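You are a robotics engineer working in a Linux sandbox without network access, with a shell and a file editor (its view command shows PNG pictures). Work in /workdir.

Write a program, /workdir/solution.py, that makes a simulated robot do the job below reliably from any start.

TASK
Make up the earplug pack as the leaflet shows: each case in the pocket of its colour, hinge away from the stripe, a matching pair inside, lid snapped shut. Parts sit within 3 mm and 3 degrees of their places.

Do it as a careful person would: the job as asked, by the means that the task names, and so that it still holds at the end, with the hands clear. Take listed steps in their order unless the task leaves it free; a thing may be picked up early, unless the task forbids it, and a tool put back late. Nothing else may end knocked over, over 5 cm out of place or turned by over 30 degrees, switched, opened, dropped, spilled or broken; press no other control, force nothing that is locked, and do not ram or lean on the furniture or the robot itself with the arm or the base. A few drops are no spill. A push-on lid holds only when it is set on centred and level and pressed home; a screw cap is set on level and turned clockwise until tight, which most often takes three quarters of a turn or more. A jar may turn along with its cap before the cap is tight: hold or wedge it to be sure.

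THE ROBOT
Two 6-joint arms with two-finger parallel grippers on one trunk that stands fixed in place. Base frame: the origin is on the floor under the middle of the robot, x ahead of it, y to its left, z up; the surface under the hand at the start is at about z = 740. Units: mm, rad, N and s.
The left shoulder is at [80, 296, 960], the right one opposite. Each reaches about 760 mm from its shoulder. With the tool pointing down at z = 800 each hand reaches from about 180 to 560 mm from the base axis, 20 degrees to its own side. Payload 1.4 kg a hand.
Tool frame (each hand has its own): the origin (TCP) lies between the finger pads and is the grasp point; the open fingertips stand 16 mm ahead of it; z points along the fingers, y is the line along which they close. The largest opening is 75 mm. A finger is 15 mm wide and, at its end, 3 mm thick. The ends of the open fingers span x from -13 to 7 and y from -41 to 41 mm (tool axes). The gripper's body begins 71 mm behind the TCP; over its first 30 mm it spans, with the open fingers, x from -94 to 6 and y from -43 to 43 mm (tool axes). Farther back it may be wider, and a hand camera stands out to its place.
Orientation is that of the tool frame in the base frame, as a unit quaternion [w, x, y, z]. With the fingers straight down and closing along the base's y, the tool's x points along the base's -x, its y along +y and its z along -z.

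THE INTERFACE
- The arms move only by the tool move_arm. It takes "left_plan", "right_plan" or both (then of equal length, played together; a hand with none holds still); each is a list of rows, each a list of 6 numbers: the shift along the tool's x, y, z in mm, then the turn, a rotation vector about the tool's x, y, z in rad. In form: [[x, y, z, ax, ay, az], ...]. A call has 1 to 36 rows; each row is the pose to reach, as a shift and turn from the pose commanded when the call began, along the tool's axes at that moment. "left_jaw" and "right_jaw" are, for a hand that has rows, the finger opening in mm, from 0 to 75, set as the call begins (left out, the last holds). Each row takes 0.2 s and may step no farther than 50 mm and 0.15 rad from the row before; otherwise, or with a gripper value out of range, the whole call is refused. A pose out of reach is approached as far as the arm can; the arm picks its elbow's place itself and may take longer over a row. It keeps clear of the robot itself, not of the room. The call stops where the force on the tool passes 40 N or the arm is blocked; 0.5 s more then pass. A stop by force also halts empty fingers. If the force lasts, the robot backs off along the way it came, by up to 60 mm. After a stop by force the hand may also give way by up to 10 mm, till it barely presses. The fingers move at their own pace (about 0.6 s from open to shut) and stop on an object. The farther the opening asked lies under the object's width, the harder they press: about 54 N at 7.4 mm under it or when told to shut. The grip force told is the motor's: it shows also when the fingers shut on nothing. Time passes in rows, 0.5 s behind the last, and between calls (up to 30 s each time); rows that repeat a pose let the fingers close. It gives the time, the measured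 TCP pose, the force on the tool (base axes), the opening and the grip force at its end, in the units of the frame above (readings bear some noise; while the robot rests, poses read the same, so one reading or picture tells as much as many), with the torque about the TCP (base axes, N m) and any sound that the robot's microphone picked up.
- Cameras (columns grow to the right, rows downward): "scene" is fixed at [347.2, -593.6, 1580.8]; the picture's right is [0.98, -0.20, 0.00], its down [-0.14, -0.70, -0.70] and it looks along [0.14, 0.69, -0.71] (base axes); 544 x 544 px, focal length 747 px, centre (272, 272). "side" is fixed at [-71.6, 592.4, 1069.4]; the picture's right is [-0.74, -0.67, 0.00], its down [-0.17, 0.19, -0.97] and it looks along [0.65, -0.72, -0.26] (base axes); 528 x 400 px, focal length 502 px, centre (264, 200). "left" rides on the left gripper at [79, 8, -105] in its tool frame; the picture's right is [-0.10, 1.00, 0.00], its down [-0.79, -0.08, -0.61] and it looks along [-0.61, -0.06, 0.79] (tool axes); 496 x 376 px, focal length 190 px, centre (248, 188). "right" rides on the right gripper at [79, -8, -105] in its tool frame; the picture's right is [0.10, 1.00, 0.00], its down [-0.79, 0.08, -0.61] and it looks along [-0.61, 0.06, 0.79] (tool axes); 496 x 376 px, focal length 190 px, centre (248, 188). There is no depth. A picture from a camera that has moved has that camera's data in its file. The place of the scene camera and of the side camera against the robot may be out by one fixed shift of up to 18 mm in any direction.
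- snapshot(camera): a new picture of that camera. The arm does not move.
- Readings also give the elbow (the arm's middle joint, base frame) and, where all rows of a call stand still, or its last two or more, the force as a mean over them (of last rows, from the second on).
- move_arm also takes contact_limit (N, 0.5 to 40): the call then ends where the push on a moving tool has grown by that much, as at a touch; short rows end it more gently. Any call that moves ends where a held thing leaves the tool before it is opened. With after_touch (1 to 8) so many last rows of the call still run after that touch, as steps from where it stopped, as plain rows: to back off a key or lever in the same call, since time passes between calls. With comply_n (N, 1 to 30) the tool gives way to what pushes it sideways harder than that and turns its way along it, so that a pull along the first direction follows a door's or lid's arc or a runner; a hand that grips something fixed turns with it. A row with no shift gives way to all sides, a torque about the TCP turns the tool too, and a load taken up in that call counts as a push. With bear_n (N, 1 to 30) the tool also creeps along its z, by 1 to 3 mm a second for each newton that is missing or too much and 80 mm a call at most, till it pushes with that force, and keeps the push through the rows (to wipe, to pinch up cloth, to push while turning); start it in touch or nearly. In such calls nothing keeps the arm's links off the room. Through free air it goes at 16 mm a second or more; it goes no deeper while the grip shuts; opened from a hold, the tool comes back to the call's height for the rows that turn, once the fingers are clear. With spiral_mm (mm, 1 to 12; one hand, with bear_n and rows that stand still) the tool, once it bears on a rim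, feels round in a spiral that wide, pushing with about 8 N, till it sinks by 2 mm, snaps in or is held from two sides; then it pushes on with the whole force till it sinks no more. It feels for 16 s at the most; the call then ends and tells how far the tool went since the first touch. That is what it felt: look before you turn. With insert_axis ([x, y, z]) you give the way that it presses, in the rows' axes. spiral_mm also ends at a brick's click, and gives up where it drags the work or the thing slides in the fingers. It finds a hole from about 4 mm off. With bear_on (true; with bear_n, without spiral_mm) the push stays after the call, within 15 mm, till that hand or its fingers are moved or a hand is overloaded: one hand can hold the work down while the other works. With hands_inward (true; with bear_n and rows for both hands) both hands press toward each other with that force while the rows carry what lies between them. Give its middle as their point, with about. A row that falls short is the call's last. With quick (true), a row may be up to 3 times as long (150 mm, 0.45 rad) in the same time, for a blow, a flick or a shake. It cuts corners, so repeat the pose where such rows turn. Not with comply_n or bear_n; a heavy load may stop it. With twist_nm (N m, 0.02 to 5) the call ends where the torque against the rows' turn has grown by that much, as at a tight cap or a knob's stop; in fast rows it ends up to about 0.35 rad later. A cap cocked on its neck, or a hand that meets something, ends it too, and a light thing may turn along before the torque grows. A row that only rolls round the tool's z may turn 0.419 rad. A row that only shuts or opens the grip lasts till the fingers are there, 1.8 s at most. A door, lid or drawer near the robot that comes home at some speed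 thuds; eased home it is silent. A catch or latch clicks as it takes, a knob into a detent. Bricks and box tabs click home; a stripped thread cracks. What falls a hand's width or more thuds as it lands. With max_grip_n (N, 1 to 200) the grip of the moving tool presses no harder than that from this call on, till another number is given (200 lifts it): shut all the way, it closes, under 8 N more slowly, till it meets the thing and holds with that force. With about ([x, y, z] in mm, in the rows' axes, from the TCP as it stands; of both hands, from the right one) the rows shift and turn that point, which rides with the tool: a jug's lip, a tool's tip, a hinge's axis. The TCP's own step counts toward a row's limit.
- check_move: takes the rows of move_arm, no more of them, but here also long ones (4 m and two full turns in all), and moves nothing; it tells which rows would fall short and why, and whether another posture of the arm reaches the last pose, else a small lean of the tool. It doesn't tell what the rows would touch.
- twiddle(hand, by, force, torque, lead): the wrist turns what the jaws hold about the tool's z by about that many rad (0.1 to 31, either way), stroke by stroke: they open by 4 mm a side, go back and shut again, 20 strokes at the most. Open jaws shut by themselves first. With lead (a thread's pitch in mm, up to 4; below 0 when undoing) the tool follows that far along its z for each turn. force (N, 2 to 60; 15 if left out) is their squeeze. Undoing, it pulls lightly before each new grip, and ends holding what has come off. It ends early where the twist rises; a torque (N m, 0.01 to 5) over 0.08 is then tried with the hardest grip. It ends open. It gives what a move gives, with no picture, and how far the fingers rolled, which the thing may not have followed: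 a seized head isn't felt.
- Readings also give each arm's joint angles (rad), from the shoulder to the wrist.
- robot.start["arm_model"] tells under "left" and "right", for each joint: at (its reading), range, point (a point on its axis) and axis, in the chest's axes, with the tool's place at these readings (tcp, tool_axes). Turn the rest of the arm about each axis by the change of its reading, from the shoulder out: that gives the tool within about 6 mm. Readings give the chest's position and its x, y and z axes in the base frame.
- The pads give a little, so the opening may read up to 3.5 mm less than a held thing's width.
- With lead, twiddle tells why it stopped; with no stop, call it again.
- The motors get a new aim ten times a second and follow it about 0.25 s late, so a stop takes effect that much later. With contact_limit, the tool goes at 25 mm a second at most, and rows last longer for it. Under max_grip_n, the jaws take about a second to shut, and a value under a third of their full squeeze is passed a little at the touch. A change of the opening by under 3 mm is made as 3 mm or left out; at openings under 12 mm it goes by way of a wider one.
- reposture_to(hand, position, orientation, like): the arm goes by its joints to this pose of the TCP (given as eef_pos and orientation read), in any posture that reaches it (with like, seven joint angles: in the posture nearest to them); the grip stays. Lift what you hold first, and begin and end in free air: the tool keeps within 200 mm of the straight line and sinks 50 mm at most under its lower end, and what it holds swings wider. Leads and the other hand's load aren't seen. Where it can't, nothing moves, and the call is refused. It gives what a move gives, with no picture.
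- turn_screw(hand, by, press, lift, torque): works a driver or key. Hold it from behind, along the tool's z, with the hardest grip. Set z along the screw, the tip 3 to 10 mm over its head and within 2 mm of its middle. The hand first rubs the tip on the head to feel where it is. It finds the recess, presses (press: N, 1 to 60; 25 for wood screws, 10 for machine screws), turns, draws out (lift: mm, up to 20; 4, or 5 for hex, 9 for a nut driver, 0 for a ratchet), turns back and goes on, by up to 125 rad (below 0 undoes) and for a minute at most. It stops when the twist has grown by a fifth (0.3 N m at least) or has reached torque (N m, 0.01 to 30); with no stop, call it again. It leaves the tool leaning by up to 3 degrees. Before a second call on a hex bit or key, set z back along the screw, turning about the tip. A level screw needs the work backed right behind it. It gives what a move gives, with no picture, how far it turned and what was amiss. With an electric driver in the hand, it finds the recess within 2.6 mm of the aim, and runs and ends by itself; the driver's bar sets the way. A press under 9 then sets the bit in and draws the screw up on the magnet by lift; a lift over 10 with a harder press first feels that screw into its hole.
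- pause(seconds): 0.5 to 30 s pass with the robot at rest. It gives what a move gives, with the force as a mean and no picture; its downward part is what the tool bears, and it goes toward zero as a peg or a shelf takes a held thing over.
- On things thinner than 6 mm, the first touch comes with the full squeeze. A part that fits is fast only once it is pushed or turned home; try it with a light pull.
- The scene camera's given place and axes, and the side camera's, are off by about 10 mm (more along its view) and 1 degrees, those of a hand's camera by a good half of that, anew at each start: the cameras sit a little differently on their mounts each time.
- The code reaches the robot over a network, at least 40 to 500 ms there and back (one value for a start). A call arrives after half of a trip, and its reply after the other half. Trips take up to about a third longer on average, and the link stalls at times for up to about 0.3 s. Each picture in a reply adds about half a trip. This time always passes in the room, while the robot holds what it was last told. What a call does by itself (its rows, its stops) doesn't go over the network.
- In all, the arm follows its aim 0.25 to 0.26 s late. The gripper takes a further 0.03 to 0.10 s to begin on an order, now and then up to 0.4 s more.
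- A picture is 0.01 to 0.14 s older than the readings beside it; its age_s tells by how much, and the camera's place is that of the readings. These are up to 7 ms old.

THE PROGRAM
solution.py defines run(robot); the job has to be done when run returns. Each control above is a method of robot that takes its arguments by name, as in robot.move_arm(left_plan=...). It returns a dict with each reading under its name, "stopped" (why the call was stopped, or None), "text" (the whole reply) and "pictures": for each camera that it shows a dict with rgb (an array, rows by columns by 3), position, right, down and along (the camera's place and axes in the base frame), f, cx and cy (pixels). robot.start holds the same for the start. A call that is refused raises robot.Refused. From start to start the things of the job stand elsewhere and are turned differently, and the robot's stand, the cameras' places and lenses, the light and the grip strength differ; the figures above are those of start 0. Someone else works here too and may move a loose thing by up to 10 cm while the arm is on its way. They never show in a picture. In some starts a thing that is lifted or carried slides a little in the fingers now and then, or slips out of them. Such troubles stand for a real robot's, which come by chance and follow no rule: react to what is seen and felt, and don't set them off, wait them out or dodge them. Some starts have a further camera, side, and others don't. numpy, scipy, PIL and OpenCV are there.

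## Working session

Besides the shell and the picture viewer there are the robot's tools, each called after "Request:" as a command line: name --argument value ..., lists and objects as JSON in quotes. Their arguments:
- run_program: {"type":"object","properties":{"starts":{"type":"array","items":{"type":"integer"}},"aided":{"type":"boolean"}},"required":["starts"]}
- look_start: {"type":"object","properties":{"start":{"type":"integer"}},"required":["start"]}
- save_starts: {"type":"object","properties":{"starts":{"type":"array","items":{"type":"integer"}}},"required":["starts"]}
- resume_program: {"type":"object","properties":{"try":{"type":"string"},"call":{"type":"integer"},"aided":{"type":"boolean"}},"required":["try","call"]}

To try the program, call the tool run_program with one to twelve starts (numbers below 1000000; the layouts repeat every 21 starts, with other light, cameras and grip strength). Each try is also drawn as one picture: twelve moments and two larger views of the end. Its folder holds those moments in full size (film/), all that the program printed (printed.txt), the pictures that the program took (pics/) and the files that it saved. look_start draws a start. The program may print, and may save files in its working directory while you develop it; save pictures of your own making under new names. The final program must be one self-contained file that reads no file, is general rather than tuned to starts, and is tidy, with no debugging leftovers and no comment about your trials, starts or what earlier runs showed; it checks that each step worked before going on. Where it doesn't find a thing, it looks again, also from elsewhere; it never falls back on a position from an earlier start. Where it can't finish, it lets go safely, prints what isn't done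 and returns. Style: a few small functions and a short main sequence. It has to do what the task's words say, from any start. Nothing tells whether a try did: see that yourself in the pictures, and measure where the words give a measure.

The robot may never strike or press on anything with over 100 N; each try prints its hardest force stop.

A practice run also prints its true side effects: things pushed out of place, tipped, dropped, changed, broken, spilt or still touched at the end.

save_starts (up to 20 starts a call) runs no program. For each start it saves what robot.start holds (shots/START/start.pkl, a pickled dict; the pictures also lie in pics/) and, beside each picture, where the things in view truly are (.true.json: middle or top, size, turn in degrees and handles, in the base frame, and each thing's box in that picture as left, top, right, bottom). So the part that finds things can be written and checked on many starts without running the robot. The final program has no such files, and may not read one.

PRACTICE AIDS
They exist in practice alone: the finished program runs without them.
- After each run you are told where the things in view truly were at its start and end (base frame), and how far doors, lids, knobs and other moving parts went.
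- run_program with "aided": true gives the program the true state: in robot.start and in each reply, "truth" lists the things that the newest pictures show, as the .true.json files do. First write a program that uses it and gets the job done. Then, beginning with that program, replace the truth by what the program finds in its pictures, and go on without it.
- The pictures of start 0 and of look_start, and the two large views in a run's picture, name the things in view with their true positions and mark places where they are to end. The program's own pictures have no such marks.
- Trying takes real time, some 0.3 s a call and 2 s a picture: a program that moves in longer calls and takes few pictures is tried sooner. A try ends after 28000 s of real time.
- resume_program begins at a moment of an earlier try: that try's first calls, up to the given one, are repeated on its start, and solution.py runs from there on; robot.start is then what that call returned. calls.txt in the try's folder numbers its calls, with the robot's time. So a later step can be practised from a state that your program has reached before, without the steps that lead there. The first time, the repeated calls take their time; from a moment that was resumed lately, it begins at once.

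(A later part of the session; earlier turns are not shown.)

```bash
cd /workdir && cat p1_geom.py p2_shapes.py p3_view.py
```

```text
"""Makes up the earplug pack: cases into their pockets, a pair of plugs into each, lids shut."""
from contextlib import suppress
from copy import copy
from dataclasses import dataclass, replace
from itertools import product

import cv2
import numpy as np
from scipy.spatial.transform import Rotation

cv2.setNumThreads(1)

# ---------------------------------------------------------------- poses (4 x 4 matrices, mm)


def turn(vector):
    return Rotation.from_rotvec(vector).as_matrix()


def turn_vector(matrix):
    return Rotation.from_matrix(matrix[:3, :3]).as_rotvec()


def pose(position=(0, 0, 0), axes=np.eye(3)):
    result = np.eye(4)
    result[:3, :3], result[:3, 3] = axes, position
    return result


def step_pose(step):
    """The pose that a shift and a rotation vector lead to."""
    return pose(step[:3], turn(step[3:6]))


def flat_pose(x, y, z, yaw=0.0):
    return pose((x, y, z), turn([0, 0, yaw]))


def inverse(frame):
    return pose(-frame[:3, :3].T @ frame[:3, 3], frame[:3, :3].T)


def apply(frame, points):
    return np.asarray(points, float) @ frame[:3, :3].T + frame[:3, 3]


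def shifted(frame, shift):
    return pose(frame[:3, 3] + shift, frame[:3, :3])


def at_height(frame, z):
    return shifted(frame, [0, 0, z - frame[2, 3]])


def yaw_of(frame):
    """The heading of a frame, judged by its y axis."""
    return np.arctan2(-frame[0, 1], frame[1, 1])


def hand_axes(lean, yaw=0.0, roll=0.0):
    """Fingers down and closing along y, leant outward, rolled about x and turned about z."""
    return turn([0, 0, yaw]) @ turn([roll, 0, 0]) @ turn([0, -lean, 0]) @ np.diag([-1.0, 1, -1])



# ---------------------------------------------------------------- shapes
# The board's frame has its origin in the middle of the board's top, with x towards the leaflet.
# A case has its origin under its middle and its hinge at +x; a plug has its tip at +x.

COLOURS = ("red", "yellow", "green", "blue")
BOARD_HEIGHT, TABLE = 751.0, -11.0
BOARD_HALF = np.array([109.3, 278.9])
TRAY_X, TRAY_HALF, TRAY_TOP = 30.0, np.array([33.25, 114.2]), 7.8
POCKET_X, POCKET_YS, POCKET_FLOOR = 35.0, (82.5, 27.5, -27.5, -82.5), 3.5
STRIPE_X = 5.9
LEAFLET_FOOT, LEAFLET_SLOPE = 135.0, 0.65
STANDS = np.array([(-72.0, side * (60.0 + 48 * k)) for side in (1, -1) for k in range(4)])
STAND_TOP, PLUG_ON_STAND, PLUG_RADIUS = 10.9, 14.5, 5.7
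CASE_HALF, CASE_HEIGHT, CASE_FLOOR, LID_DEPTH = 17.5, 10.3, 2.4, 5.7
HINGE = np.array([17.9, 0, CASE_HEIGHT])
LID_OPEN = np.radians(146.8)
ON_LID = pose((CASE_HALF, 0, 0), turn([0, np.radians(36), 0])) @ pose((-CASE_HALF, 0, 0))  # an open case can rock over


def oblong(half_x, half_y, z, pieces=(1, 1)):
    """The corners of a level rectangle, clockwise from above, with its sides cut into pieces."""
    ends = np.array([(-half_x, -half_y, z), (-half_x, half_y, z), (half_x, half_y, z), (half_x, -half_y, z)])
    return np.vstack([np.linspace(ends[k - 1], ends[k], pieces[(k + 1) % 2], endpoint=False) for k in range(4)])


def rounded_square(half, radius, z):
    angles = np.radians([90 * quarter + 30 * k for quarter in range(4) for k in range(4)])
    centres = (half - radius) * np.repeat([(1, 1), (-1, 1), (-1, -1), (1, -1)], 4, axis=0)
    return np.column_stack([centres + radius * np.column_stack([np.cos(angles), np.sin(angles)]), np.full(16, z)])


def fixture_shape():
    """The board, tray, stripes and plug stands: corners, edges, what lies inside those, stands."""
    loops = [(oblong(*BOARD_HALF, 0, (14, 6)) - [0.4, 0, 0], "wood"),
             (oblong(*TRAY_HALF, TRAY_TOP, (6, 2)) + [TRAY_X, 0, 0], "white")]
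    loops += [(oblong(4.97, 16.95, TRAY_TOP + 0.1) + [STRIPE_X, y, 0], "paint") for y in POCKET_YS]
    corners, edges, inside = [], [], []
    for loop, material in loops:
        numbers = len(corners) + np.arange(len(loop))
        edges += zip(numbers, np.roll(numbers, -1))
        inside += [material] * len(loop)
        corners += list(loop)
    stands = len(corners) + np.arange(8 * len(STANDS)).reshape(-1, 8)
    for x, y in STANDS:
        corners += list(np.vstack([oblong(6.8, 9.3, z) for z in (0, STAND_TOP)]) + [x - 2.6, y, 0])
    return np.array(corners), np.array(edges), np.array(inside), stands


FIXTURE, FIXTURE_EDGES, FIXTURE_INSIDE, STAND_PARTS = fixture_shape()
TRAY_PART = np.unique(FIXTURE_EDGES[FIXTURE_INSIDE != "wood"])

# The coloured core of a case (its rims are nearly clear), then the lines where its light floors end.
CASE_BODY = np.vstack([rounded_square(16.9, 6.4, 1.5), rounded_square(15.6, 4.6, 11.3),
                       [(-17.5, -11, 10.25), (-17.5, 11, 10.25), (16.2, 9, 2), (16.2, -9, 2)]])
CASE_LID = np.vstack([rounded_square(17.1, 6.6, CASE_HEIGHT), rounded_square(17.1, 7.2, CASE_HEIGHT + 4.8),
                      [(-15.85, 9, CASE_HEIGHT + 5.5), (-15.85, -9, CASE_HEIGHT + 5.5)]])
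CASE_LINES = np.array([(32, 33), (34, 35), (68, 69)])
PLUG = np.array([(x, radius * np.cos(angle), radius * np.sin(angle)) for angle in np.arange(16) * np.pi / 8
                 for x, radius in ((-12.1, 4.4), (-10.5, 5.9), (-3.5, 5.6), (2.1, 5.3), (9.2, 4.3), (10.9, 2.9))])

# A finger's outline in the tool's frame: down its outer edge, over the tip and up its far edge.
FINGER = np.array([(6, 15.8, -32), (6, 11.6, -22), (6, 7.4, -12), (6, 5.3, -1), (6, 4.0, 6), (6, 2.8, 13), (6, 1.95, 16),
                   (6, 0, 16), (-5.2, 0, 16), (-10.8, 0, 10), (-17.1, 0, 3), (-22.5, 0, -5), (-37.5, 0, -28)]) + [0, 0.4, 0]
FINGER_ROOT = np.array([(6, 0, -12), (6, 7.8, -12), (-27, 0, -12), (6, 27, -55), (6, 0, -55), (-60, 0, -55)])
PALM = np.array([(x, y, z) for x in (-94, 6) for y in (-65, 65) for z in (-50, -75)])
HAND_CAMERA = np.array([(94, y, z) for y in (-20, 0, 20) for z in (-92, -118)])
FINGERTIP = np.array([6.0, 0, 16])


def both_fingers(corners, opening):
    finger = corners + [0, opening / 2, 0]
    return finger * [1, -1, 1], finger[::-1]


@dataclass(eq=False)
class Thing:
    """A case or a plug, and its pose on the board."""
    kind: str
    colour: str
    pose: np.ndarray
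    lid: float = LID_OPEN
    on_lid: bool = False
    lost: bool = False
    placed: bool = False

    def __str__(self):
        return f"{self.colour} {self.kind}"

    def parts(self):
        return [np.arange(96)] if self.kind == "plug" else [np.arange(32), np.arange(36, 68)]

    def corners(self, lid_change=0.0):
        if self.kind == "plug":
            return PLUG
        corners = np.vstack([CASE_BODY, (CASE_LID - HINGE) @ turn([0, self.lid + lid_change, 0]).T + HINGE])
        return apply(ON_LID, corners) if self.on_lid else corners


class Scene:
    """What is known of the board: its things, its pockets' colours, and how its tray has shifted."""

    def __init__(self):
        self.cases = {colour: Thing("case", colour, pose(), lost=True) for colour in COLOURS}
        self.plugs = {colour: [Thing("plug", colour, pose(), lost=True) for _ in range(2)] for colour in COLOURS}
        self.things = list(self.cases.values()) + sum(self.plugs.values(), [])
        self.pocket_ys, self.tray = {}, pose()

    def known(self, but=None):
        return [thing for thing in self.things if not thing.lost and thing is not but]

    def pocket(self, colour):
        return self.tray @ flat_pose(POCKET_X, self.pocket_ys[colour], POCKET_FLOOR)

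# ---------------------------------------------------------------- pictures and outline fitting

TINTS = {"red": (3.0, 1.5), "yellow": (-1.5, -3.0), "green": (-3.5, -2.0), "blue": (-1.5, 2.5)}


def ramp(value, low, high):
    return np.clip((value - low) / (high - low), 0, 1)


class View:
    """A picture, its camera's pose, and how much each pixel looks like each material."""

    def __init__(self, picture, gains=1.0):
        self.rgb = (picture["rgb"] * gains).astype(np.float32)
        self.focal = picture["f"]
        self.centre = np.array([picture["cx"], picture["cy"]]) - 0.5
        axes = np.column_stack([picture[name] for name in ("right", "down", "along")])
        self.camera = pose(picture["position"], Rotation.from_matrix(axes).as_matrix())
        self.hidden = np.zeros(self.rgb.shape[:2], np.uint8)
        soft = cv2.GaussianBlur(self.rgb, (0, 0), 0.7) + 3
        warm, cold = np.log(soft[..., 0] / soft[..., 1]), np.log(soft[..., 2] / soft[..., 1])
        light = soft.max(axis=2)
        lit = ramp(light, 10, 18)
        self.looks = {
            "red": ramp(warm, 0.6, 0.9) * ramp(cold, -1.3, -1.0) * lit,
            "yellow": ramp(cold, -0.8, -1.15) * ramp(warm, -0.1, 0.1) * ramp(warm, 0.85, 0.65) * lit,
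            "green": ramp(warm, -0.1, -0.45) * ramp(warm + cold, -0.62, -0.9) * ramp(cold, 0.0, -0.2) * lit,
            "blue": ramp(cold, -0.05, 0.25) * ramp(warm, 0.1, -0.1) * lit,
            "wood": ramp(warm - cold, 0.37, 0.55) * ramp(warm, 0.0, 0.12) * ramp(warm, 0.7, 0.55)
            * ramp(cold, -1.1, -0.85) * ramp(light, 20, 45),
            "white": ramp(np.hypot(warm - 0.09, cold + 0.12), 0.31, 0.17) * ramp(light, 35, 80),
            "dark": ramp(light, 85, 50),
            "light": 2.5 * np.log(light),
        }
        self.looks["paint"] = np.max([self.looks[colour] for colour in COLOURS], axis=0)
        for colour, (by_warm, by_cold) in TINTS.items():
            self.looks[colour + " tint"] = by_warm * warm + by_cold * cold

    def project(self, points):
        """Pixels of points given in the camera's frame."""
        return self.centre + self.focal * points[..., :2] / np.maximum(points[..., 2:], 5.0)

    def pixels(self, points):
        return self.project(apply(inverse(self.camera), points))

    def on_plane(self, pixels, height):
        """Where the rays of these pixels meet a level plane."""
        rays = np.insert((np.asarray(pixels) - self.centre) / self.focal, 2, 1.0, axis=-1)
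        rays = rays @ self.camera[:3, :3].T
        return self.camera[:3, 3] + rays * (height - self.camera[2, 3]) / np.minimum(rays[..., 2:], -1e-3)

    def shows(self, pixels):
        return sample(1 - self.hidden, pixels, cv2.INTER_NEAREST) > 0

    def cover(self, mask, points, margin):
        """Marks the outline of a convex body (camera frame) in a mask."""
        hull = np.round(cv2.convexHull(self.project(points).astype(np.float32))).astype(np.int32)
        cv2.fillConvexPoly(mask, hull, 1)
        if margin:
            cv2.polylines(mask, [hull], True, 1, 2 * margin)


def sample(image, pixels, how=cv2.INTER_LINEAR):
    spots = np.asarray(pixels, np.float32)
    values = cv2.remap(image, spots.reshape(len(spots), -1, 2), None, how)
    return values.reshape(spots.shape[:-1] + image.shape[2:])


def edge_points(view, corners, edges, spacing=3.0):
    """Spreads points over edges (pairs of corner numbers, the inside on their right in the picture).

    Gives each point's edge and its share of the way along it."""
    first, last = corners[edges[:, 0]], corners[edges[:, 1]]
    counts = np.ceil(np.linalg.norm(view.project(last) - view.project(first), axis=1) / spacing)
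    counts = np.clip(counts, 1, 40).astype(int)
    which = np.repeat(np.arange(len(edges)), counts)
    rank = np.arange(len(which)) - np.repeat(np.cumsum(counts) - counts, counts)
    ahead = np.minimum(first[which, 2], last[which, 2]) > 15
    return which[ahead], ((rank + 0.5) / counts[which])[ahead]


def find_edges(view, pixels, normals, inside, reach):
    """Seeks, along each normal, the edge at which the given material ends: its offset and trust."""
    steps = np.arange(-2 * reach - 6, 2 * reach + 7) / 2
    spots = pixels[:, None] + steps[:, None] * normals[:, None]
    along = 0.8 * normals[:, None, ::-1] * [1, -1]
    colour = sum(sample(view.rgb, spots + k * along) for k in (-1, 0, 1)) / 3
    look = np.zeros(spots.shape[:2])
    for name in set(inside):
        look[inside == name] = sample(view.looks[name], spots[inside == name])
    count = len(steps) - 12

    def at(values, *shifts):
        return sum(values[:, 6 + k:6 + k + count] for k in shifts) / len(shifts)

    within, beyond = at(colour, -3, -4), at(colour, 3, 4)
    change = at(colour, 1, 2) - at(colour, -1, -2)
    strength = np.linalg.norm(change / (within + beyond + 24), axis=2)
    pale = np.isin(inside, ("wood", "white"))[:, None]
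    darker = ramp(within.sum(axis=2) / (beyond.sum(axis=2) + 1), 1.3, 1.9) * pale
    ends = at(look, -3, -4, -5) - at(look, 3, 4, 5) * (1 - darker)
    seen = view.shows(spots)
    score = ends * np.sqrt(ramp(strength, 0.03, np.where(pale, 0.25, 0.5))) * (at(seen * 1.0, -4, 0, 4) == 1)
    best = np.argmax(score * (1 - 0.4 * (steps[6:-6] / reach) ** 2), axis=1)
    rows = np.arange(len(pixels))[:, None]
    near = colour[rows, best[:, None] + np.arange(2, 11)]
    span = near[:, -2:].mean(axis=1) - near[:, :2].mean(axis=1)
    slope = np.maximum(np.einsum("nkc,nc->nk", np.diff(near, axis=1), span), 0) ** 2 + 1e-9
    fine = slope @ (np.arange(8) - 3.5) / slope.sum(axis=1) / 2
    return steps[6:-6][best] + fine, ramp(score[rows[:, 0], best], 0.12, 0.5)


class Outline:
    """Points on the edges that a model shows in a view."""

    def __init__(self, view, corners, edges, inside, keep=None):
        which, share = edge_points(view, corners, edges)
        self.view, self.edges, self.share, self.inside = view, edges[which], share[:, None], inside[which]
        self.pixels = self.place(corners)
        ends = view.project(corners[self.edges])
        way = ends[:, 1] - ends[:, 0]
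        self.normals = way[:, ::-1] * [1, -1] / (np.linalg.norm(way, axis=1, keepdims=True) + 1e-9)
        if len(which):
            good = view.shows(self.pixels) & (keep(self.pixels, which) if keep else True)
            for name in ("edges", "share", "inside", "pixels", "normals"):
                setattr(self, name, getattr(self, name)[good])

    def place(self, corners):
        return self.view.project(corners[self.edges[:, 0]] * (1 - self.share) + corners[self.edges[:, 1]] * self.share)

    def best_shift(self, reach):
        """The shift in the picture that best brings the outline onto its materials' borders."""
        steps = np.arange(-reach, reach + 1, 2.0)
        shifts = np.stack(np.meshgrid(steps, steps), axis=-1).reshape(-1, 2)
        score = np.zeros(len(shifts))
        for name in set(self.inside) - {"light"}:
            chosen = np.flatnonzero(self.inside == name)[::2]
            spots, out = self.pixels[chosen] + shifts[:, None], 2.5 * self.normals[chosen]
            look = self.view.looks[name.split()[0]]
            gain = (sample(look, spots - out) - sample(look, spots + out)) * self.view.shows(spots + out)
            score += gain.sum(axis=1) * (2 if name == "paint" else 1)
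        return shifts[np.argmax(score * (1 - 0.1 * (shifts ** 2).sum(axis=1) / reach ** 2))]


def fit(models, spread, reaches, search=0):
    """Fits numbers to the outlines seen. A model is (view, corners(numbers), outline(corners)).

    The numbers start at zero and are held there by their spread. Gives them, the share of the
    outline that was found, and their remaining covariance."""
    spread = np.asarray(spread, float)
    numbers, share, information = np.zeros(len(spread)), 0.0, np.diag(spread ** -2.0)
    for reach in ([None] if search else []) + list(reaches):
        slopes, gaps, trusts, worths = [], [], [], []
        for view, corners, outline_of in models:
            outline = outline_of(corners(numbers))
            if len(outline.pixels) < 4:
                continue
            if reach is None:
                gap, trust = outline.normals @ outline.best_shift(search), np.ones(len(outline.pixels))
            else:
                gap, trust = find_edges(view, outline.pixels, outline.normals, outline.inside, reach)
            moved = [outline.place(corners(numbers + nudge)) - outline.pixels for nudge in np.diag(spread * 0.01)]
            slopes.append(np.einsum("knc,nc->nk", moved, outline.normals) / (spread * 0.01))
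            gaps.append(gap), trusts.append(trust)
            worths.append(np.where(outline.inside == "light", 6.0 if (reach or 9) < 5 else 0.0, 1.0))
        if not gaps:
            return numbers, 0.0, np.diag(spread ** 2)
        slope, gap, trust = np.vstack(slopes), np.concatenate(gaps), np.concatenate(trusts)
        change, scale = np.zeros(len(spread)), max(0.4, (reach or 20) / 4)
        for widen in (4, 2, 1, 1):
            miss = gap - slope @ change
            weight = trust * np.concatenate(worths) / (1 + (miss / (widen * scale)) ** 2) ** 2 / (2 * scale) ** 2
            information = slope.T * weight @ slope + np.diag(spread ** -2.0)
            change = np.linalg.solve(information, slope.T * weight @ gap - numbers / spread ** 2)
        numbers = numbers + change
        share = float(np.mean((trust > 0.3) & (np.abs(gap - slope @ change) < 1.0)))
    return numbers, share, np.linalg.inv(information)


def hull_edges(view, corners, numbers):
    hull = numbers[cv2.convexHull(view.project(corners[numbers]).astype(np.float32), returnPoints=False)[:, 0]]
    return np.column_stack([hull, np.roll(hull, -1)])


def body_outline(view, corners, parts, material, lines=()):
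    """The outline of a body made of convex parts (lists of corner numbers), and its light borders."""
    hulls = [hull_edges(view, corners, part) for part in parts]
    owner = np.concatenate([np.full(len(hull), k) for k, hull in enumerate(hulls)] + [np.full(len(lines), -1)])

    def outermost(pixels, which):
        good = np.ones(len(pixels), bool)
        for k, part in enumerate(parts if len(parts) > 1 else []):
            mask = np.zeros_like(view.hidden)
            view.cover(mask, corners[part], 2)
            good &= np.isin(owner[which], (k, -1)) | (sample(mask, pixels, cv2.INTER_NEAREST) == 0)
        return good

    return Outline(view, corners, np.vstack(hulls + list(lines)), np.where(owner < 0, "light", material), outermost)
```

```bash
cd /workdir && cat p4_find.py p5_arm.py
```

```text
# ---------------------------------------------------------------- finding things in a picture

GOOD_MATCH, CLEAR_MATCH = 0.57, 0.7
WOOD_HUE = np.array([1.31, 1.0, 0.63])


def hide_hand(view, mount, opening):
    to_camera = inverse(mount)
    for part in both_fingers(FINGER[2:-1], opening) + both_fingers(FINGER_ROOT, opening) + (PALM,):
        view.cover(view.hidden, apply(to_camera, part), 1)


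def with_things_hidden(view, things):
    result = copy(view)
    result.hidden = np.max([view.hidden] + [silhouette(view, thing, 1) for thing in things], axis=0)
    return result


def fit_mount(mount, shots):
    """Corrects the camera's pose on the hand by the fingers, seen in (view, opening) shots."""
    steps = np.column_stack([np.arange(len(FINGER) - 1), np.arange(1, len(FINGER))])
    edges = np.vstack([steps, steps + len(FINGER)])

    def model(view, opening):
        fingers = np.vstack(both_fingers(FINGER, opening))
        return (view, lambda numbers: apply(inverse(mount @ step_pose(numbers)), fingers),
                lambda corners: Outline(view, corners, edges, np.full(len(edges), "dark")))

    numbers, share, _ = fit([model(*shot) for shot in shots], [5, 5, 8, 0.008, 0.008, 0.008], [8, 6, 4, 3, 2], 20)
    return mount @ step_pose(numbers), share


def board_pattern(x, y):
    """How much wood, and how much paint, speaks for the board at these points of its frame."""
    def within(centre_x, centre_y, half):
        return (np.abs(x - centre_x) < half[0]) & (np.abs(y - centre_y) < half[1])

    wood = 2.0 * within(0, 0, BOARD_HALF) - within(0, 0, BOARD_HALF + 30) - 4.0 * within(TRAY_X, 0, TRAY_HALF)
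    paint = sum(6.0 * within(STRIPE_X, pocket_y, (9, 20)) for pocket_y in POCKET_YS)
    return wood, paint


def rough_board_pose(view):
    """Where the board lies in the frame that the view's camera is given in."""
    cell = 5.0
    xs, ys = np.arange(0, 1000, cell), np.arange(-750, 750, cell)
    points = np.stack(np.meshgrid(xs, ys, [BOARD_HEIGHT], indexing="ij"), axis=-1)[:, :, 0]
    pixels = view.pixels(points)
    seen = view.shows(pixels) & (apply(inverse(view.camera), points)[..., 2] > 50)
    maps = [(2 * sample(view.looks["wood"], pixels) - 1) * seen, sample(view.looks["paint"], pixels) * seen]
    x, y = np.meshgrid(np.arange(-54, 55) * cell, np.arange(-70, 71) * cell, indexing="ij")
    found = []
    for yaw in np.radians(np.arange(-30, 31, 3)):
        pattern = board_pattern(x * np.cos(yaw) + y * np.sin(yaw), y * np.cos(yaw) - x * np.sin(yaw))
        score = sum(cv2.matchTemplate(layer, weights.astype(np.float32), cv2.TM_CCORR) for layer, weights in zip(maps, pattern))
        row, column = np.unravel_index(np.argmax(score), score.shape)
        found.append((score.max(), xs[row + 54], ys[column + 70], yaw))
    _, x, y, yaw = max(found)
    return flat_pose(x, y, BOARD_HEIGHT, yaw)


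def white_balance(view):
    """The gains that give the board's wood its usual hue in a view that is placed on the board."""
    pixels = view.pixels([(x, y, 0) for x in (-100, -45, -30, -15, 95) for y in range(-260, 261, 8)])
    wood = np.median(sample(view.rgb, pixels)[view.shows(pixels)], axis=0)
    return np.clip(WOOD_HUE * wood[1] / wood, 0.8, 1.25)


def tray_step(numbers):
    return flat_pose(numbers[0], numbers[1], 0, numbers[2])


def fit_camera(view, tray, root, doubt):
    """Fits six numbers for the camera (root makes a step of them) and three for the tray's shift."""
    def corners_for(numbers):
        corners = FIXTURE.copy()
        corners[TRAY_PART] = apply(tray @ tray_step(numbers[6:]), corners[TRAY_PART])
        return apply(inverse(view.camera @ step_pose(root @ numbers[:6])), corners)

    def outline_of(corners):
        stands = [hull_edges(view, corners, part)[:, ::-1] for part in STAND_PARTS if corners[part, 2].min() > 20]
        edges = np.vstack([FIXTURE_EDGES] + stands)
        return Outline(view, corners, edges, np.append(FIXTURE_INSIDE, ["wood"] * (len(edges) - len(FIXTURE_EDGES))))

    reaches = [reach for reach in (14, 10, 8, 6) if reach < 2 * doubt] + [5, 3, 2]
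    return fit([(view, corners_for, outline_of)], [1] * 6 + [0.3, 0.3, 0.002], reaches, 30 if doubt > 6 else 0)


def silhouette(view, thing, margin):
    mask, corners = np.zeros_like(view.hidden), apply(inverse(view.camera) @ thing.pose, thing.corners())
    for part in thing.parts() if corners[:, 2].min() > 20 else []:
        view.cover(mask, corners[part], margin)
    return mask


def overlap(view, thing):
    """The share of a thing's outline that its colour fills, less the share that spills round it."""
    inner, outer = (silhouette(view, thing, margin) > view.hidden for margin in (0, 4))
    look = view.looks[thing.colour]
    return float((2 * look[inner].sum() - look[outer].sum()) / max(inner.sum(), 30))


def aligned(view, thing):
    """Shifts a thing to where its outline holds most of its colour."""
    inner, outer = (silhouette(view, thing, margin) for margin in (0, 4))
    x, y, width, height = cv2.boundingRect(outer)
    if not inner.any():
        return thing
    reach = max(width, height) // 3
    look = np.pad(view.looks[thing.colour] * (view.hidden == 0), reach)[y:y + height + 2 * reach, x:x + width + 2 * reach]
    weights = (2 * inner.astype(np.float32) - outer)[y:y + height, x:x + width]
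    shift = np.subtract(cv2.minMaxLoc(cv2.matchTemplate(look, weights, cv2.TM_CCORR))[3], reach)
    middle = apply(thing.pose, thing.corners().mean(axis=0))
    return replace(thing, pose=shifted(thing.pose, view.on_plane(view.pixels(middle) + shift, middle[2]) - middle))


def fit_thing(views, thing, spread):
    """Fits a thing's pose and lid; spread tells how far each may be off. Gives it and its share."""
    def model(view):
        start = inverse(view.camera) @ thing.pose
        x, y, z = inverse(start)[:3, 3]
        from_front = thing.kind == "case" and not thing.on_lid and -x > abs(y) and z > 0.35 * np.hypot(x, y)
        lines = CASE_LINES[:3 if thing.lid > 2 else 2 if thing.lid > 1.2 else 0] if from_front else []
        return (view, lambda numbers: apply(start @ step_pose(numbers), thing.corners(numbers[6])),
                lambda corners: body_outline(view, corners, thing.parts(), thing.colour + " tint", lines))

    numbers, share, _ = fit([model(view) for view in views], np.maximum(spread, 1e-4), [4, 3, 2])
    return replace(thing, pose=thing.pose @ step_pose(numbers), lid=thing.lid + numbers[6]), share


def rest_height(kind, x, y):
    """The height of the origin of a thing that lies at this place."""
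    lift = PLUG_RADIUS if kind == "plug" else 0.0
    to_pocket = max(abs(x - POCKET_X), min(abs(y - pocket_y) for pocket_y in POCKET_YS))
    if kind == "plug" and np.all(np.abs(STANDS - [x, y]) < [10, 8], axis=1).any():
        return PLUG_ON_STAND
    if to_pocket < (14 if kind == "plug" else 2.5):
        return POCKET_FLOOR + (CASE_FLOOR + lift if kind == "plug" else 0)
    if np.all(np.abs([x - TRAY_X, y]) < TRAY_HALF):
        return TRAY_TOP + lift
    return lift + (0.0 if np.all(np.abs([x, y]) < BOARD_HALF) else TABLE)


def on_stand(thing):
    centred = np.abs(STANDS - thing.pose[:2, 3]).max(axis=1).min() < 2.5
    return centred and thing.pose[2, 3] > STAND_TOP and abs(yaw_of(thing.pose)) < 0.3


def fit_lying(view, thing):
    """Fits a thing that lies at rest. Gives it and how well it matches; the usual ways to lie count for more."""
    thing, share = fit_thing([view], thing, [6, 6, 0, 0, 0, 0.2, 0.005])
    return thing, (2 * share + overlap(view, thing)) / 3 + 0.12 * on_stand(thing) - 0.07 * thing.on_lid


def guesses(view, thing, pixel):
    """Ways in which a thing could lie so that the middle of its colour shows at a pixel."""
    middle = thing.corners().mean(axis=0)
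    places = [(*STANDS[0],), (POCKET_X, POCKET_YS[0]), (STRIPE_X, 0), (-50, 0), (-200, 0)]
    for height, yaw in product({rest_height(thing.kind, *place) for place in places}, np.radians(np.arange(0, 360, 20))):
        x, y, _ = view.on_plane(pixel, height + middle[2]) - turn([0, 0, yaw]) @ middle
        guess = aligned(view, replace(thing, pose=flat_pose(x, y, height, yaw)))
        if rest_height(thing.kind, *guess.pose[:2, 3]) == height:
            yield guess


def candidates(view, thing):
    """All places where a view shows the like of a thing, each with how well it matches."""
    mask = (view.looks[thing.colour] > 0.4) & (view.hidden == 0)
    mask = cv2.morphologyEx(mask.astype(np.uint8), cv2.MORPH_CLOSE, np.ones((3, 3)))
    _, _, sizes, middles = cv2.connectedComponentsWithStats(mask)
    smallest, largest = (700, 4000) if thing.kind == "case" else (50, 520)
    found = []
    for size, pixel in zip(sizes[1:, cv2.CC_STAT_AREA], middles[1:]):
        point = view.on_plane(pixel, TRAY_TOP)
        area = size * (apply(inverse(view.camera), point)[2] / view.focal) ** 2
        on_stripe = abs(point[0] - STRIPE_X) < 4 and min(abs(point[1] - y) for y in POCKET_YS) < 6
        if smallest < area < largest and -220 < point[0] < 150 and abs(point[1] - view.camera[1, 3]) < 170 and not on_stripe:
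            for on_lid in {False, thing.kind == "case" and thing.lid > 0}:
                ranked = sorted(guesses(view, replace(thing, on_lid=on_lid), pixel), key=lambda guess: -overlap(view, guess))
                found += [fit_lying(view, guess) for guess in ranked[:5]]
    return found


def sight(view, thing, scene):
    """Finds a thing in a view, at its last place or else anywhere. Tells whether it is there."""
    view = with_things_hidden(view, [other for other in scene.known(but=thing) if other.colour == thing.colour])
    best, match = (thing, 0.0) if thing.lost else fit_lying(view, thing)
    if match < CLEAR_MATCH:
        best, match = max([(best, match)] + candidates(view, thing), key=lambda fitted: fitted[1])
    thing.lost = match < GOOD_MATCH
    if not thing.lost:
        thing.pose, thing.on_lid = best.pose, best.on_lid
    return not thing.lost


def stripes_in(view):
    """The pockets whose stripes a view shows, by colour."""
    found = {}
    for y, colour in product(POCKET_YS, COLOURS):
        pixels = view.pixels([(STRIPE_X, y + shift, TRAY_TOP) for shift in np.linspace(-12, 12, 9)])
        if np.mean(sample(view.looks[colour], pixels) * view.shows(pixels)) > 0.5:
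            found[colour] = y
    return found


def plugs_in(view, pocket):
    """How far to the left of a case's middle each plug in it lies, told by the plug's dark grooves."""
    ys = np.arange(-15, 15.1, 0.5)
    spots = np.stack(np.meshgrid(np.arange(-9, 14, 0.5), ys, [CASE_FLOOR + 1.5 * PLUG_RADIUS], indexing="ij"), axis=-1)
    light = np.log(sample(view.rgb.max(axis=2), view.pixels(apply(pocket, spots[:, :, 0]))) + 3)
    grooves = cv2.morphologyEx(cv2.GaussianBlur(light, (0, 0), 1), cv2.MORPH_BLACKHAT, np.ones((11, 1)))
    score = np.convolve(grooves.mean(axis=0), np.ones(15) / 15, "same") * (np.abs(ys) < 12)
    least, found = max(0.045, score.max() / 2.5), []
    while score.max() > least:
        found.append(ys[np.argmax(score)])
        score[np.abs(ys - found[-1]) < 10] = 0
    return found


# ---------------------------------------------------------------- the arms

JOINTS = [0, 1, 3, 4, 5, 6]
# How far each joint trails its command, when turning backward and forward.
FRICTION = np.array([(6.8, 32.5, 16, 15.5, 12, 11.5), (7.4, 25, 13, 13.5, 14, 12)]) * 1e-3
SCATTER = np.array([2, 4.5, 9, 5.5, 2, 2]) * 1e-3  # how far from its goal a joint that has moved comes to rest
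STIFFNESS = np.array([80, 80, 80, 20, 20, 10]) * 1e3  # N mm per rad
SHOULDER = np.eye(6)[1]
JOINT_DOUBT, BOARD_DOUBT = [0.015, 0.02, 0.02, 0.05, 0.05, 0.05], [30, 30, 8, 0.015, 0.015, 0.06]


class Trouble(Exception):
    """A step did not work out."""


def difference(target, frame):
    """The shift and the rotation vector that lead from a frame to a target."""
    return np.append(target[:3, 3] - frame[:3, 3], turn_vector(target[:3, :3] @ frame[:3, :3].T))


def moved_by(frame, change):
    return pose(frame[:3, 3] + change[:3], turn(change[3:]) @ frame[:3, :3])


class Chain:
    """An arm's kinematics in the base frame."""

    def __init__(self, model, chest):
        self.home, self.limits = np.array(model["at"])[JOINTS], np.array(model["range"])[JOINTS]
        self.limits[2, 0] = 0.3
        self.points = np.array(model["point"])[JOINTS] + chest
        self.axes = np.array(model["axis"])[JOINTS]
        self.axes /= np.linalg.norm(self.axes, axis=1, keepdims=True)
        self.end = pose(np.add(model["tcp"], chest), Rotation.from_matrix(np.transpose(model["tool_axes"])).as_matrix())

    def tool(self, joints):
        return self.tool_and_slopes(joints)[0]

    def tool_and_slopes(self, joints):
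        frame, axes, points = np.eye(4), [], []
        for axis, point, rotation in zip(self.axes, self.points, turn(self.axes * (joints - self.home)[:, None])):
            axes.append(frame[:3, :3] @ axis), points.append(apply(frame, point))
            frame = frame @ pose(point - rotation @ point, rotation)
        tool = frame @ self.end
        return tool, np.hstack([np.cross(axes, tool[:3, 3] - points), axes]).T

    def load(self, joints):
        """The joints' friction against its usual size: the shoulder's grows with the wrist's reach."""
        lifts = self.tool_and_slopes(joints)[1][2]
        return 1 + SHOULDER * (lifts[3] - lifts[1] - 450) / 490

    def solve(self, target, joints):
        """The joint angles for a pose, sought from the given ones, and how far they miss it."""
        weights = np.array([1, 1, 1, 200, 200, 200.0])
        for _ in range(30):
            tool, slopes = self.tool_and_slopes(joints)
            miss, slopes = difference(target, tool) * weights, slopes * weights[:, None]
            if np.linalg.norm(miss) < 0.02:
                break
            step = np.linalg.solve(slopes.T @ slopes + 4 * np.eye(6), slopes.T @ miss)
            joints = np.clip(joints + step * min(1, 0.4 / np.abs(step).max()), *self.limits.T)
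        return joints, np.linalg.norm(miss)


class Arm:
    """One arm, steered by where its fingertips truly are on the board.

    A Kalman filter learns the errors of the joint readings and of the board's pose from each
    picture of the hand's camera."""

    def __init__(self, robot, side, scene):
        self.robot, self.side, self.scene, self.reading = robot, side, scene, robot.start
        self.friction, self.gains = FRICTION.copy(), np.ones(3)
        self.parked, self.sees_board, self.clicks = False, False, 0
        self.sign = 1 if side == "left" else -1
        self.chain = Chain(robot.start["arm_model"][side], robot.start["chest position"])
        self.aim = self.chain.tool(self.joints)
        camera = View(robot.start["pictures"][side]).camera
        self.mount, self.tool_from_camera = inverse(self.aim) @ camera, apply(inverse(camera), robot.start[side + "_eef_pos"])
        self.board, self.errors, self.residue = np.eye(4), np.zeros(12), np.zeros(6)
        self.doubt = np.diag(JOINT_DOUBT + BOARD_DOUBT) ** 2

    @property
    def joints(self):
        return np.array(self.reading[self.side + "_joint angles"])[JOINTS]

    @property
    def opening(self):
        return self.reading[self.side + "_gripper_width"]

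    @property
    def tips(self):
        """The frame between the fingertips' lowest corners, on the board."""
        return moved_by(self.tips_for(self.joints, self.errors), self.residue)

    def tips_for(self, joints, errors):
        return inverse(self.board @ step_pose(errors[6:])) @ self.chain.tool(joints + errors[:6]) @ pose(FINGERTIP)

    def joints_for(self, tips, near):
        tool = self.board @ step_pose(self.errors[6:]) @ moved_by(tips, -self.residue) @ pose(-FINGERTIP)
        joints, miss = self.chain.solve(tool, near + self.errors[:6])
        return joints - self.errors[:6], miss

    def slopes(self, joints):
        """How the fingertips' frame shifts and turns with each joint."""
        here = self.tips_for(joints, self.errors)
        return np.column_stack([difference(self.tips_for(joints + nudge, self.errors), here) for nudge in np.eye(6) * 1e-4]) * 1e4

    def reaches(self, tips, straightest_elbow):
        if abs(yaw_of(tips)) > 2.3:
            return False
        joints, miss = self.joints_for(tips, np.array([0, 0.6, 1.5, 0.7, 1.57, 0]))
        room = np.minimum(joints - self.chain.limits[:, 0], self.chain.limits[:, 1] - joints)
        return miss < 0.5 and room.min() > 0.05 and joints[2] > straightest_elbow

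    def note(self, reading):
        self.reading = reading
        self.clicks += "click" in str(reading.get("heard"))

    def play(self, commands, opening=None, **options):
        """Sends rows of joint commands, as the poses that they stand for."""
        poses = [self.aim]
        for command in commands:
            last, target = poses[-1], self.chain.tool(np.clip(command, *self.chain.limits.T))
            change = difference(target, last)
            count = int(max(np.linalg.norm(change[:3]) / 48, np.linalg.norm(change[3:]) / 0.145)) + 1
            poses += [moved_by(last, change * (k + 1) / count) for k in range(count)]
        if opening is not None:
            options[self.side + "_jaw"] = float(np.clip(opening, 0, 75))
        for first in range(1, len(poses), 36):
            rows = poses[first:first + 36]
            steps = [inverse(self.aim) @ target for target in rows]
            options[self.side + "_plan"] = [[*step[:3, 3], *turn_vector(step)] for step in steps]
            self.parked = False
            self.note(self.robot.move_arm(**options))
            self.aim = self.chain.tool(self.joints) if self.reading["stopped"] else rows[-1]
            if self.reading["stopped"]:
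                raise Trouble(f"the {self.side} arm stopped: {self.reading['stopped']}")

    def follow(self, path, touching=False, **options):
        """Runs along joint angles, leading each moving joint by what friction holds it back."""
        path = np.vstack([self.joints, path])
        ways = np.clip(np.diff(path, axis=0) / 0.0003, -1, 1)
        lead = ways * np.where(ways > 0, self.friction[1], self.friction[0]) * [self.chain.load(joints) for joints in path[1:]]
        rows = path[1:] + lead
        self.play([path[0] + 0.8 * lead[0], *rows, rows[-1], rows[-1], path[-1]], **options)
        short = np.clip((path[-1] - self.joints) * ways[-1], -0.008, 0.008) * (np.abs(ways[-1]) == 1) * (not touching)
        self.friction[(ways[-1] > 0) * 1, np.arange(6)] += 0.35 * short
        self.friction = np.clip(self.friction, 0.6 * FRICTION, 1.5 * FRICTION)

    def trace(self, poses, **options):
        """Takes the fingertips through poses that lie close together."""
        joints, path = self.joints, []
        for target in poses:
            joints, miss = self.joints_for(target, joints)
            path.append(joints)
        if miss > 3:
            raise Trouble(f"the {self.side} arm can't reach there")
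        self.follow(path, **options)

    def go(self, target, pace=20.0, **options):
        """Takes the fingertips to a pose along a straight line, at about pace mm a row."""
        change = difference(target, self.tips)
        count = int(np.clip(max(np.linalg.norm(change[:3]) / pace, np.linalg.norm(change[3:]) / 0.05) + 1, 2, 32))
        shares = (1 - np.cos(np.linspace(0, np.pi, count + 1)[1:])) / 2
        self.trace([moved_by(self.tips, change * share) for share in shares], **options)

    def nudge(self, change, weights):
        """Makes a small change of pose with just those joints whose scatter is worth it."""
        slopes, wanted = weights @ self.slopes(self.joints), weights @ change
        choices = []
        for used in list(product((0, 1), repeat=6))[1:]:
            part = slopes * used
            step = np.linalg.solve(part.T @ part + 400 * np.eye(6), part.T @ wanted)
            choices.append((np.sum((wanted - part @ step) ** 2) + 0.4 * np.sum((SCATTER * part) ** 2), step))
        step = min(choices, key=lambda choice: choice[0])[1]
        self.follow(self.joints + np.outer([0.5, 1], step))

    def swing(self, joints):
        """How the fingertips' frame changes with each millimetre that the shoulder alone raises it."""
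        change = self.slopes(joints) @ SHOULDER
        return change / change[2]

    def lower(self, depth):
        """Lowers the fingertips by the shoulder alone, so that the other joints add no scatter."""
        step = -depth * SHOULDER / (self.slopes(self.joints)[2] @ SHOULDER)
        count = int(abs(depth) / 3) + 1
        self.follow(self.joints + np.outer(np.arange(1, count + 1) / count, step), touching=True)

    def press(self, force):
        """Presses straight down on what the fingertips touch, then eases off."""
        strain = self.slopes(self.joints)[2] * -force / STIFFNESS
        self.play(self.joints + np.outer([0.25, 0.5, 0.7, 0.85, 1, 1, 1, 0.7, 0.35, 0], strain))

    def set_fingers(self, opening, rows=3, **options):
        self.play([self.joints] * rows, opening, **options)

    def snapshot(self):
        """Takes a picture that goes with the readings: where the arm has crept on, both are taken anew."""
        for _ in range(3):
            view = View(self.robot.snapshot(camera=self.side)["pictures"][self.side], self.gains)
            read = np.array(self.reading[self.side + "_eef_pos"])
            if np.linalg.norm(apply(view.camera, self.tool_from_camera) - read) < 1.8:
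                break
            self.note(self.robot.pause(seconds=0.5))
            if np.linalg.norm(self.reading[self.side + "_eef_pos"] - read) < 0.6:
                break
        return view

    def camera_for(self, errors):
        return self.tips_for(self.joints, errors) @ pose(-FINGERTIP) @ self.mount

    def find_mount(self):
        """Finds the camera's place on the hand from the fingers, seen at two openings."""
        shots = [(self.snapshot(), self.opening)]
        self.set_fingers(75)
        mount, share = fit_mount(self.mount, shots + [(self.snapshot(), self.opening)])
        if share < 0.4:
            raise Trouble(f"the {self.side} camera doesn't find the fingers")
        self.mount = mount

    def find_board(self):
        """Finds the board afresh, wherever it lies in the camera's view."""
        self.board, self.errors[6:], self.residue = np.eye(4), 0, np.zeros(6)
        self.doubt = np.diag(JOINT_DOUBT + BOARD_DOUBT) ** 2
        view = self.snapshot()
        hide_hand(view, self.mount, self.opening)
        view.camera = self.camera_for(self.errors)
        self.board = rough_board_pose(view)
        self.gains = self.gains * white_balance(self.look(view))

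    def look(self, view=None):
        """Takes a picture and finds the hand's place from it. Gives it, placed on the board."""
        view = view or self.snapshot()
        hide_hand(view, self.mount, self.opening)
        view.camera = self.camera_for(self.errors)
        steps = [inverse(view.camera) @ self.camera_for(self.errors + nudge) for nudge in np.eye(12) * 1e-4]
        slopes = np.array([[*step[:3, 3], *turn_vector(step)] for step in steps]).T * 1e4
        passing = slopes[:, :6] @ slopes[:, :6].T * 1.2e-3 ** 2 + np.diag([0.4, 0.4, 0.4, 0.002, 0.002, 0.002]) ** 2
        root = np.linalg.cholesky(slopes @ self.doubt @ slopes.T + passing)
        doubt = 3 * np.linalg.norm(root * np.array([1.5, 1.5, 0.5, 190, 190, 100])[:, None]) / np.sqrt(2)
        numbers, share, remaining = fit_camera(with_things_hidden(view, self.scene.known()), self.scene.tray, root, doubt)
        self.sees_board = share > 0.3
        if not self.sees_board:
            raise Trouble(f"the {self.side} camera doesn't find the board")
        self.scene.tray = self.scene.tray @ tray_step(numbers[6:])
        numbers, remaining = numbers[:6], remaining[:6, :6]
        gain = self.doubt @ slopes.T @ np.linalg.inv(root).T
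        self.errors = self.errors + gain @ numbers
        self.doubt = self.doubt - gain @ (np.eye(6) - remaining) @ gain.T + np.diag([4e-4] * 6 + [0.1] * 3 + [0] * 3) ** 2
        view.camera = view.camera @ step_pose(root @ numbers)
        self.residue = difference(view.camera @ inverse(self.mount) @ pose(FINGERTIP), self.tips_for(self.joints, self.errors))
        return view
```

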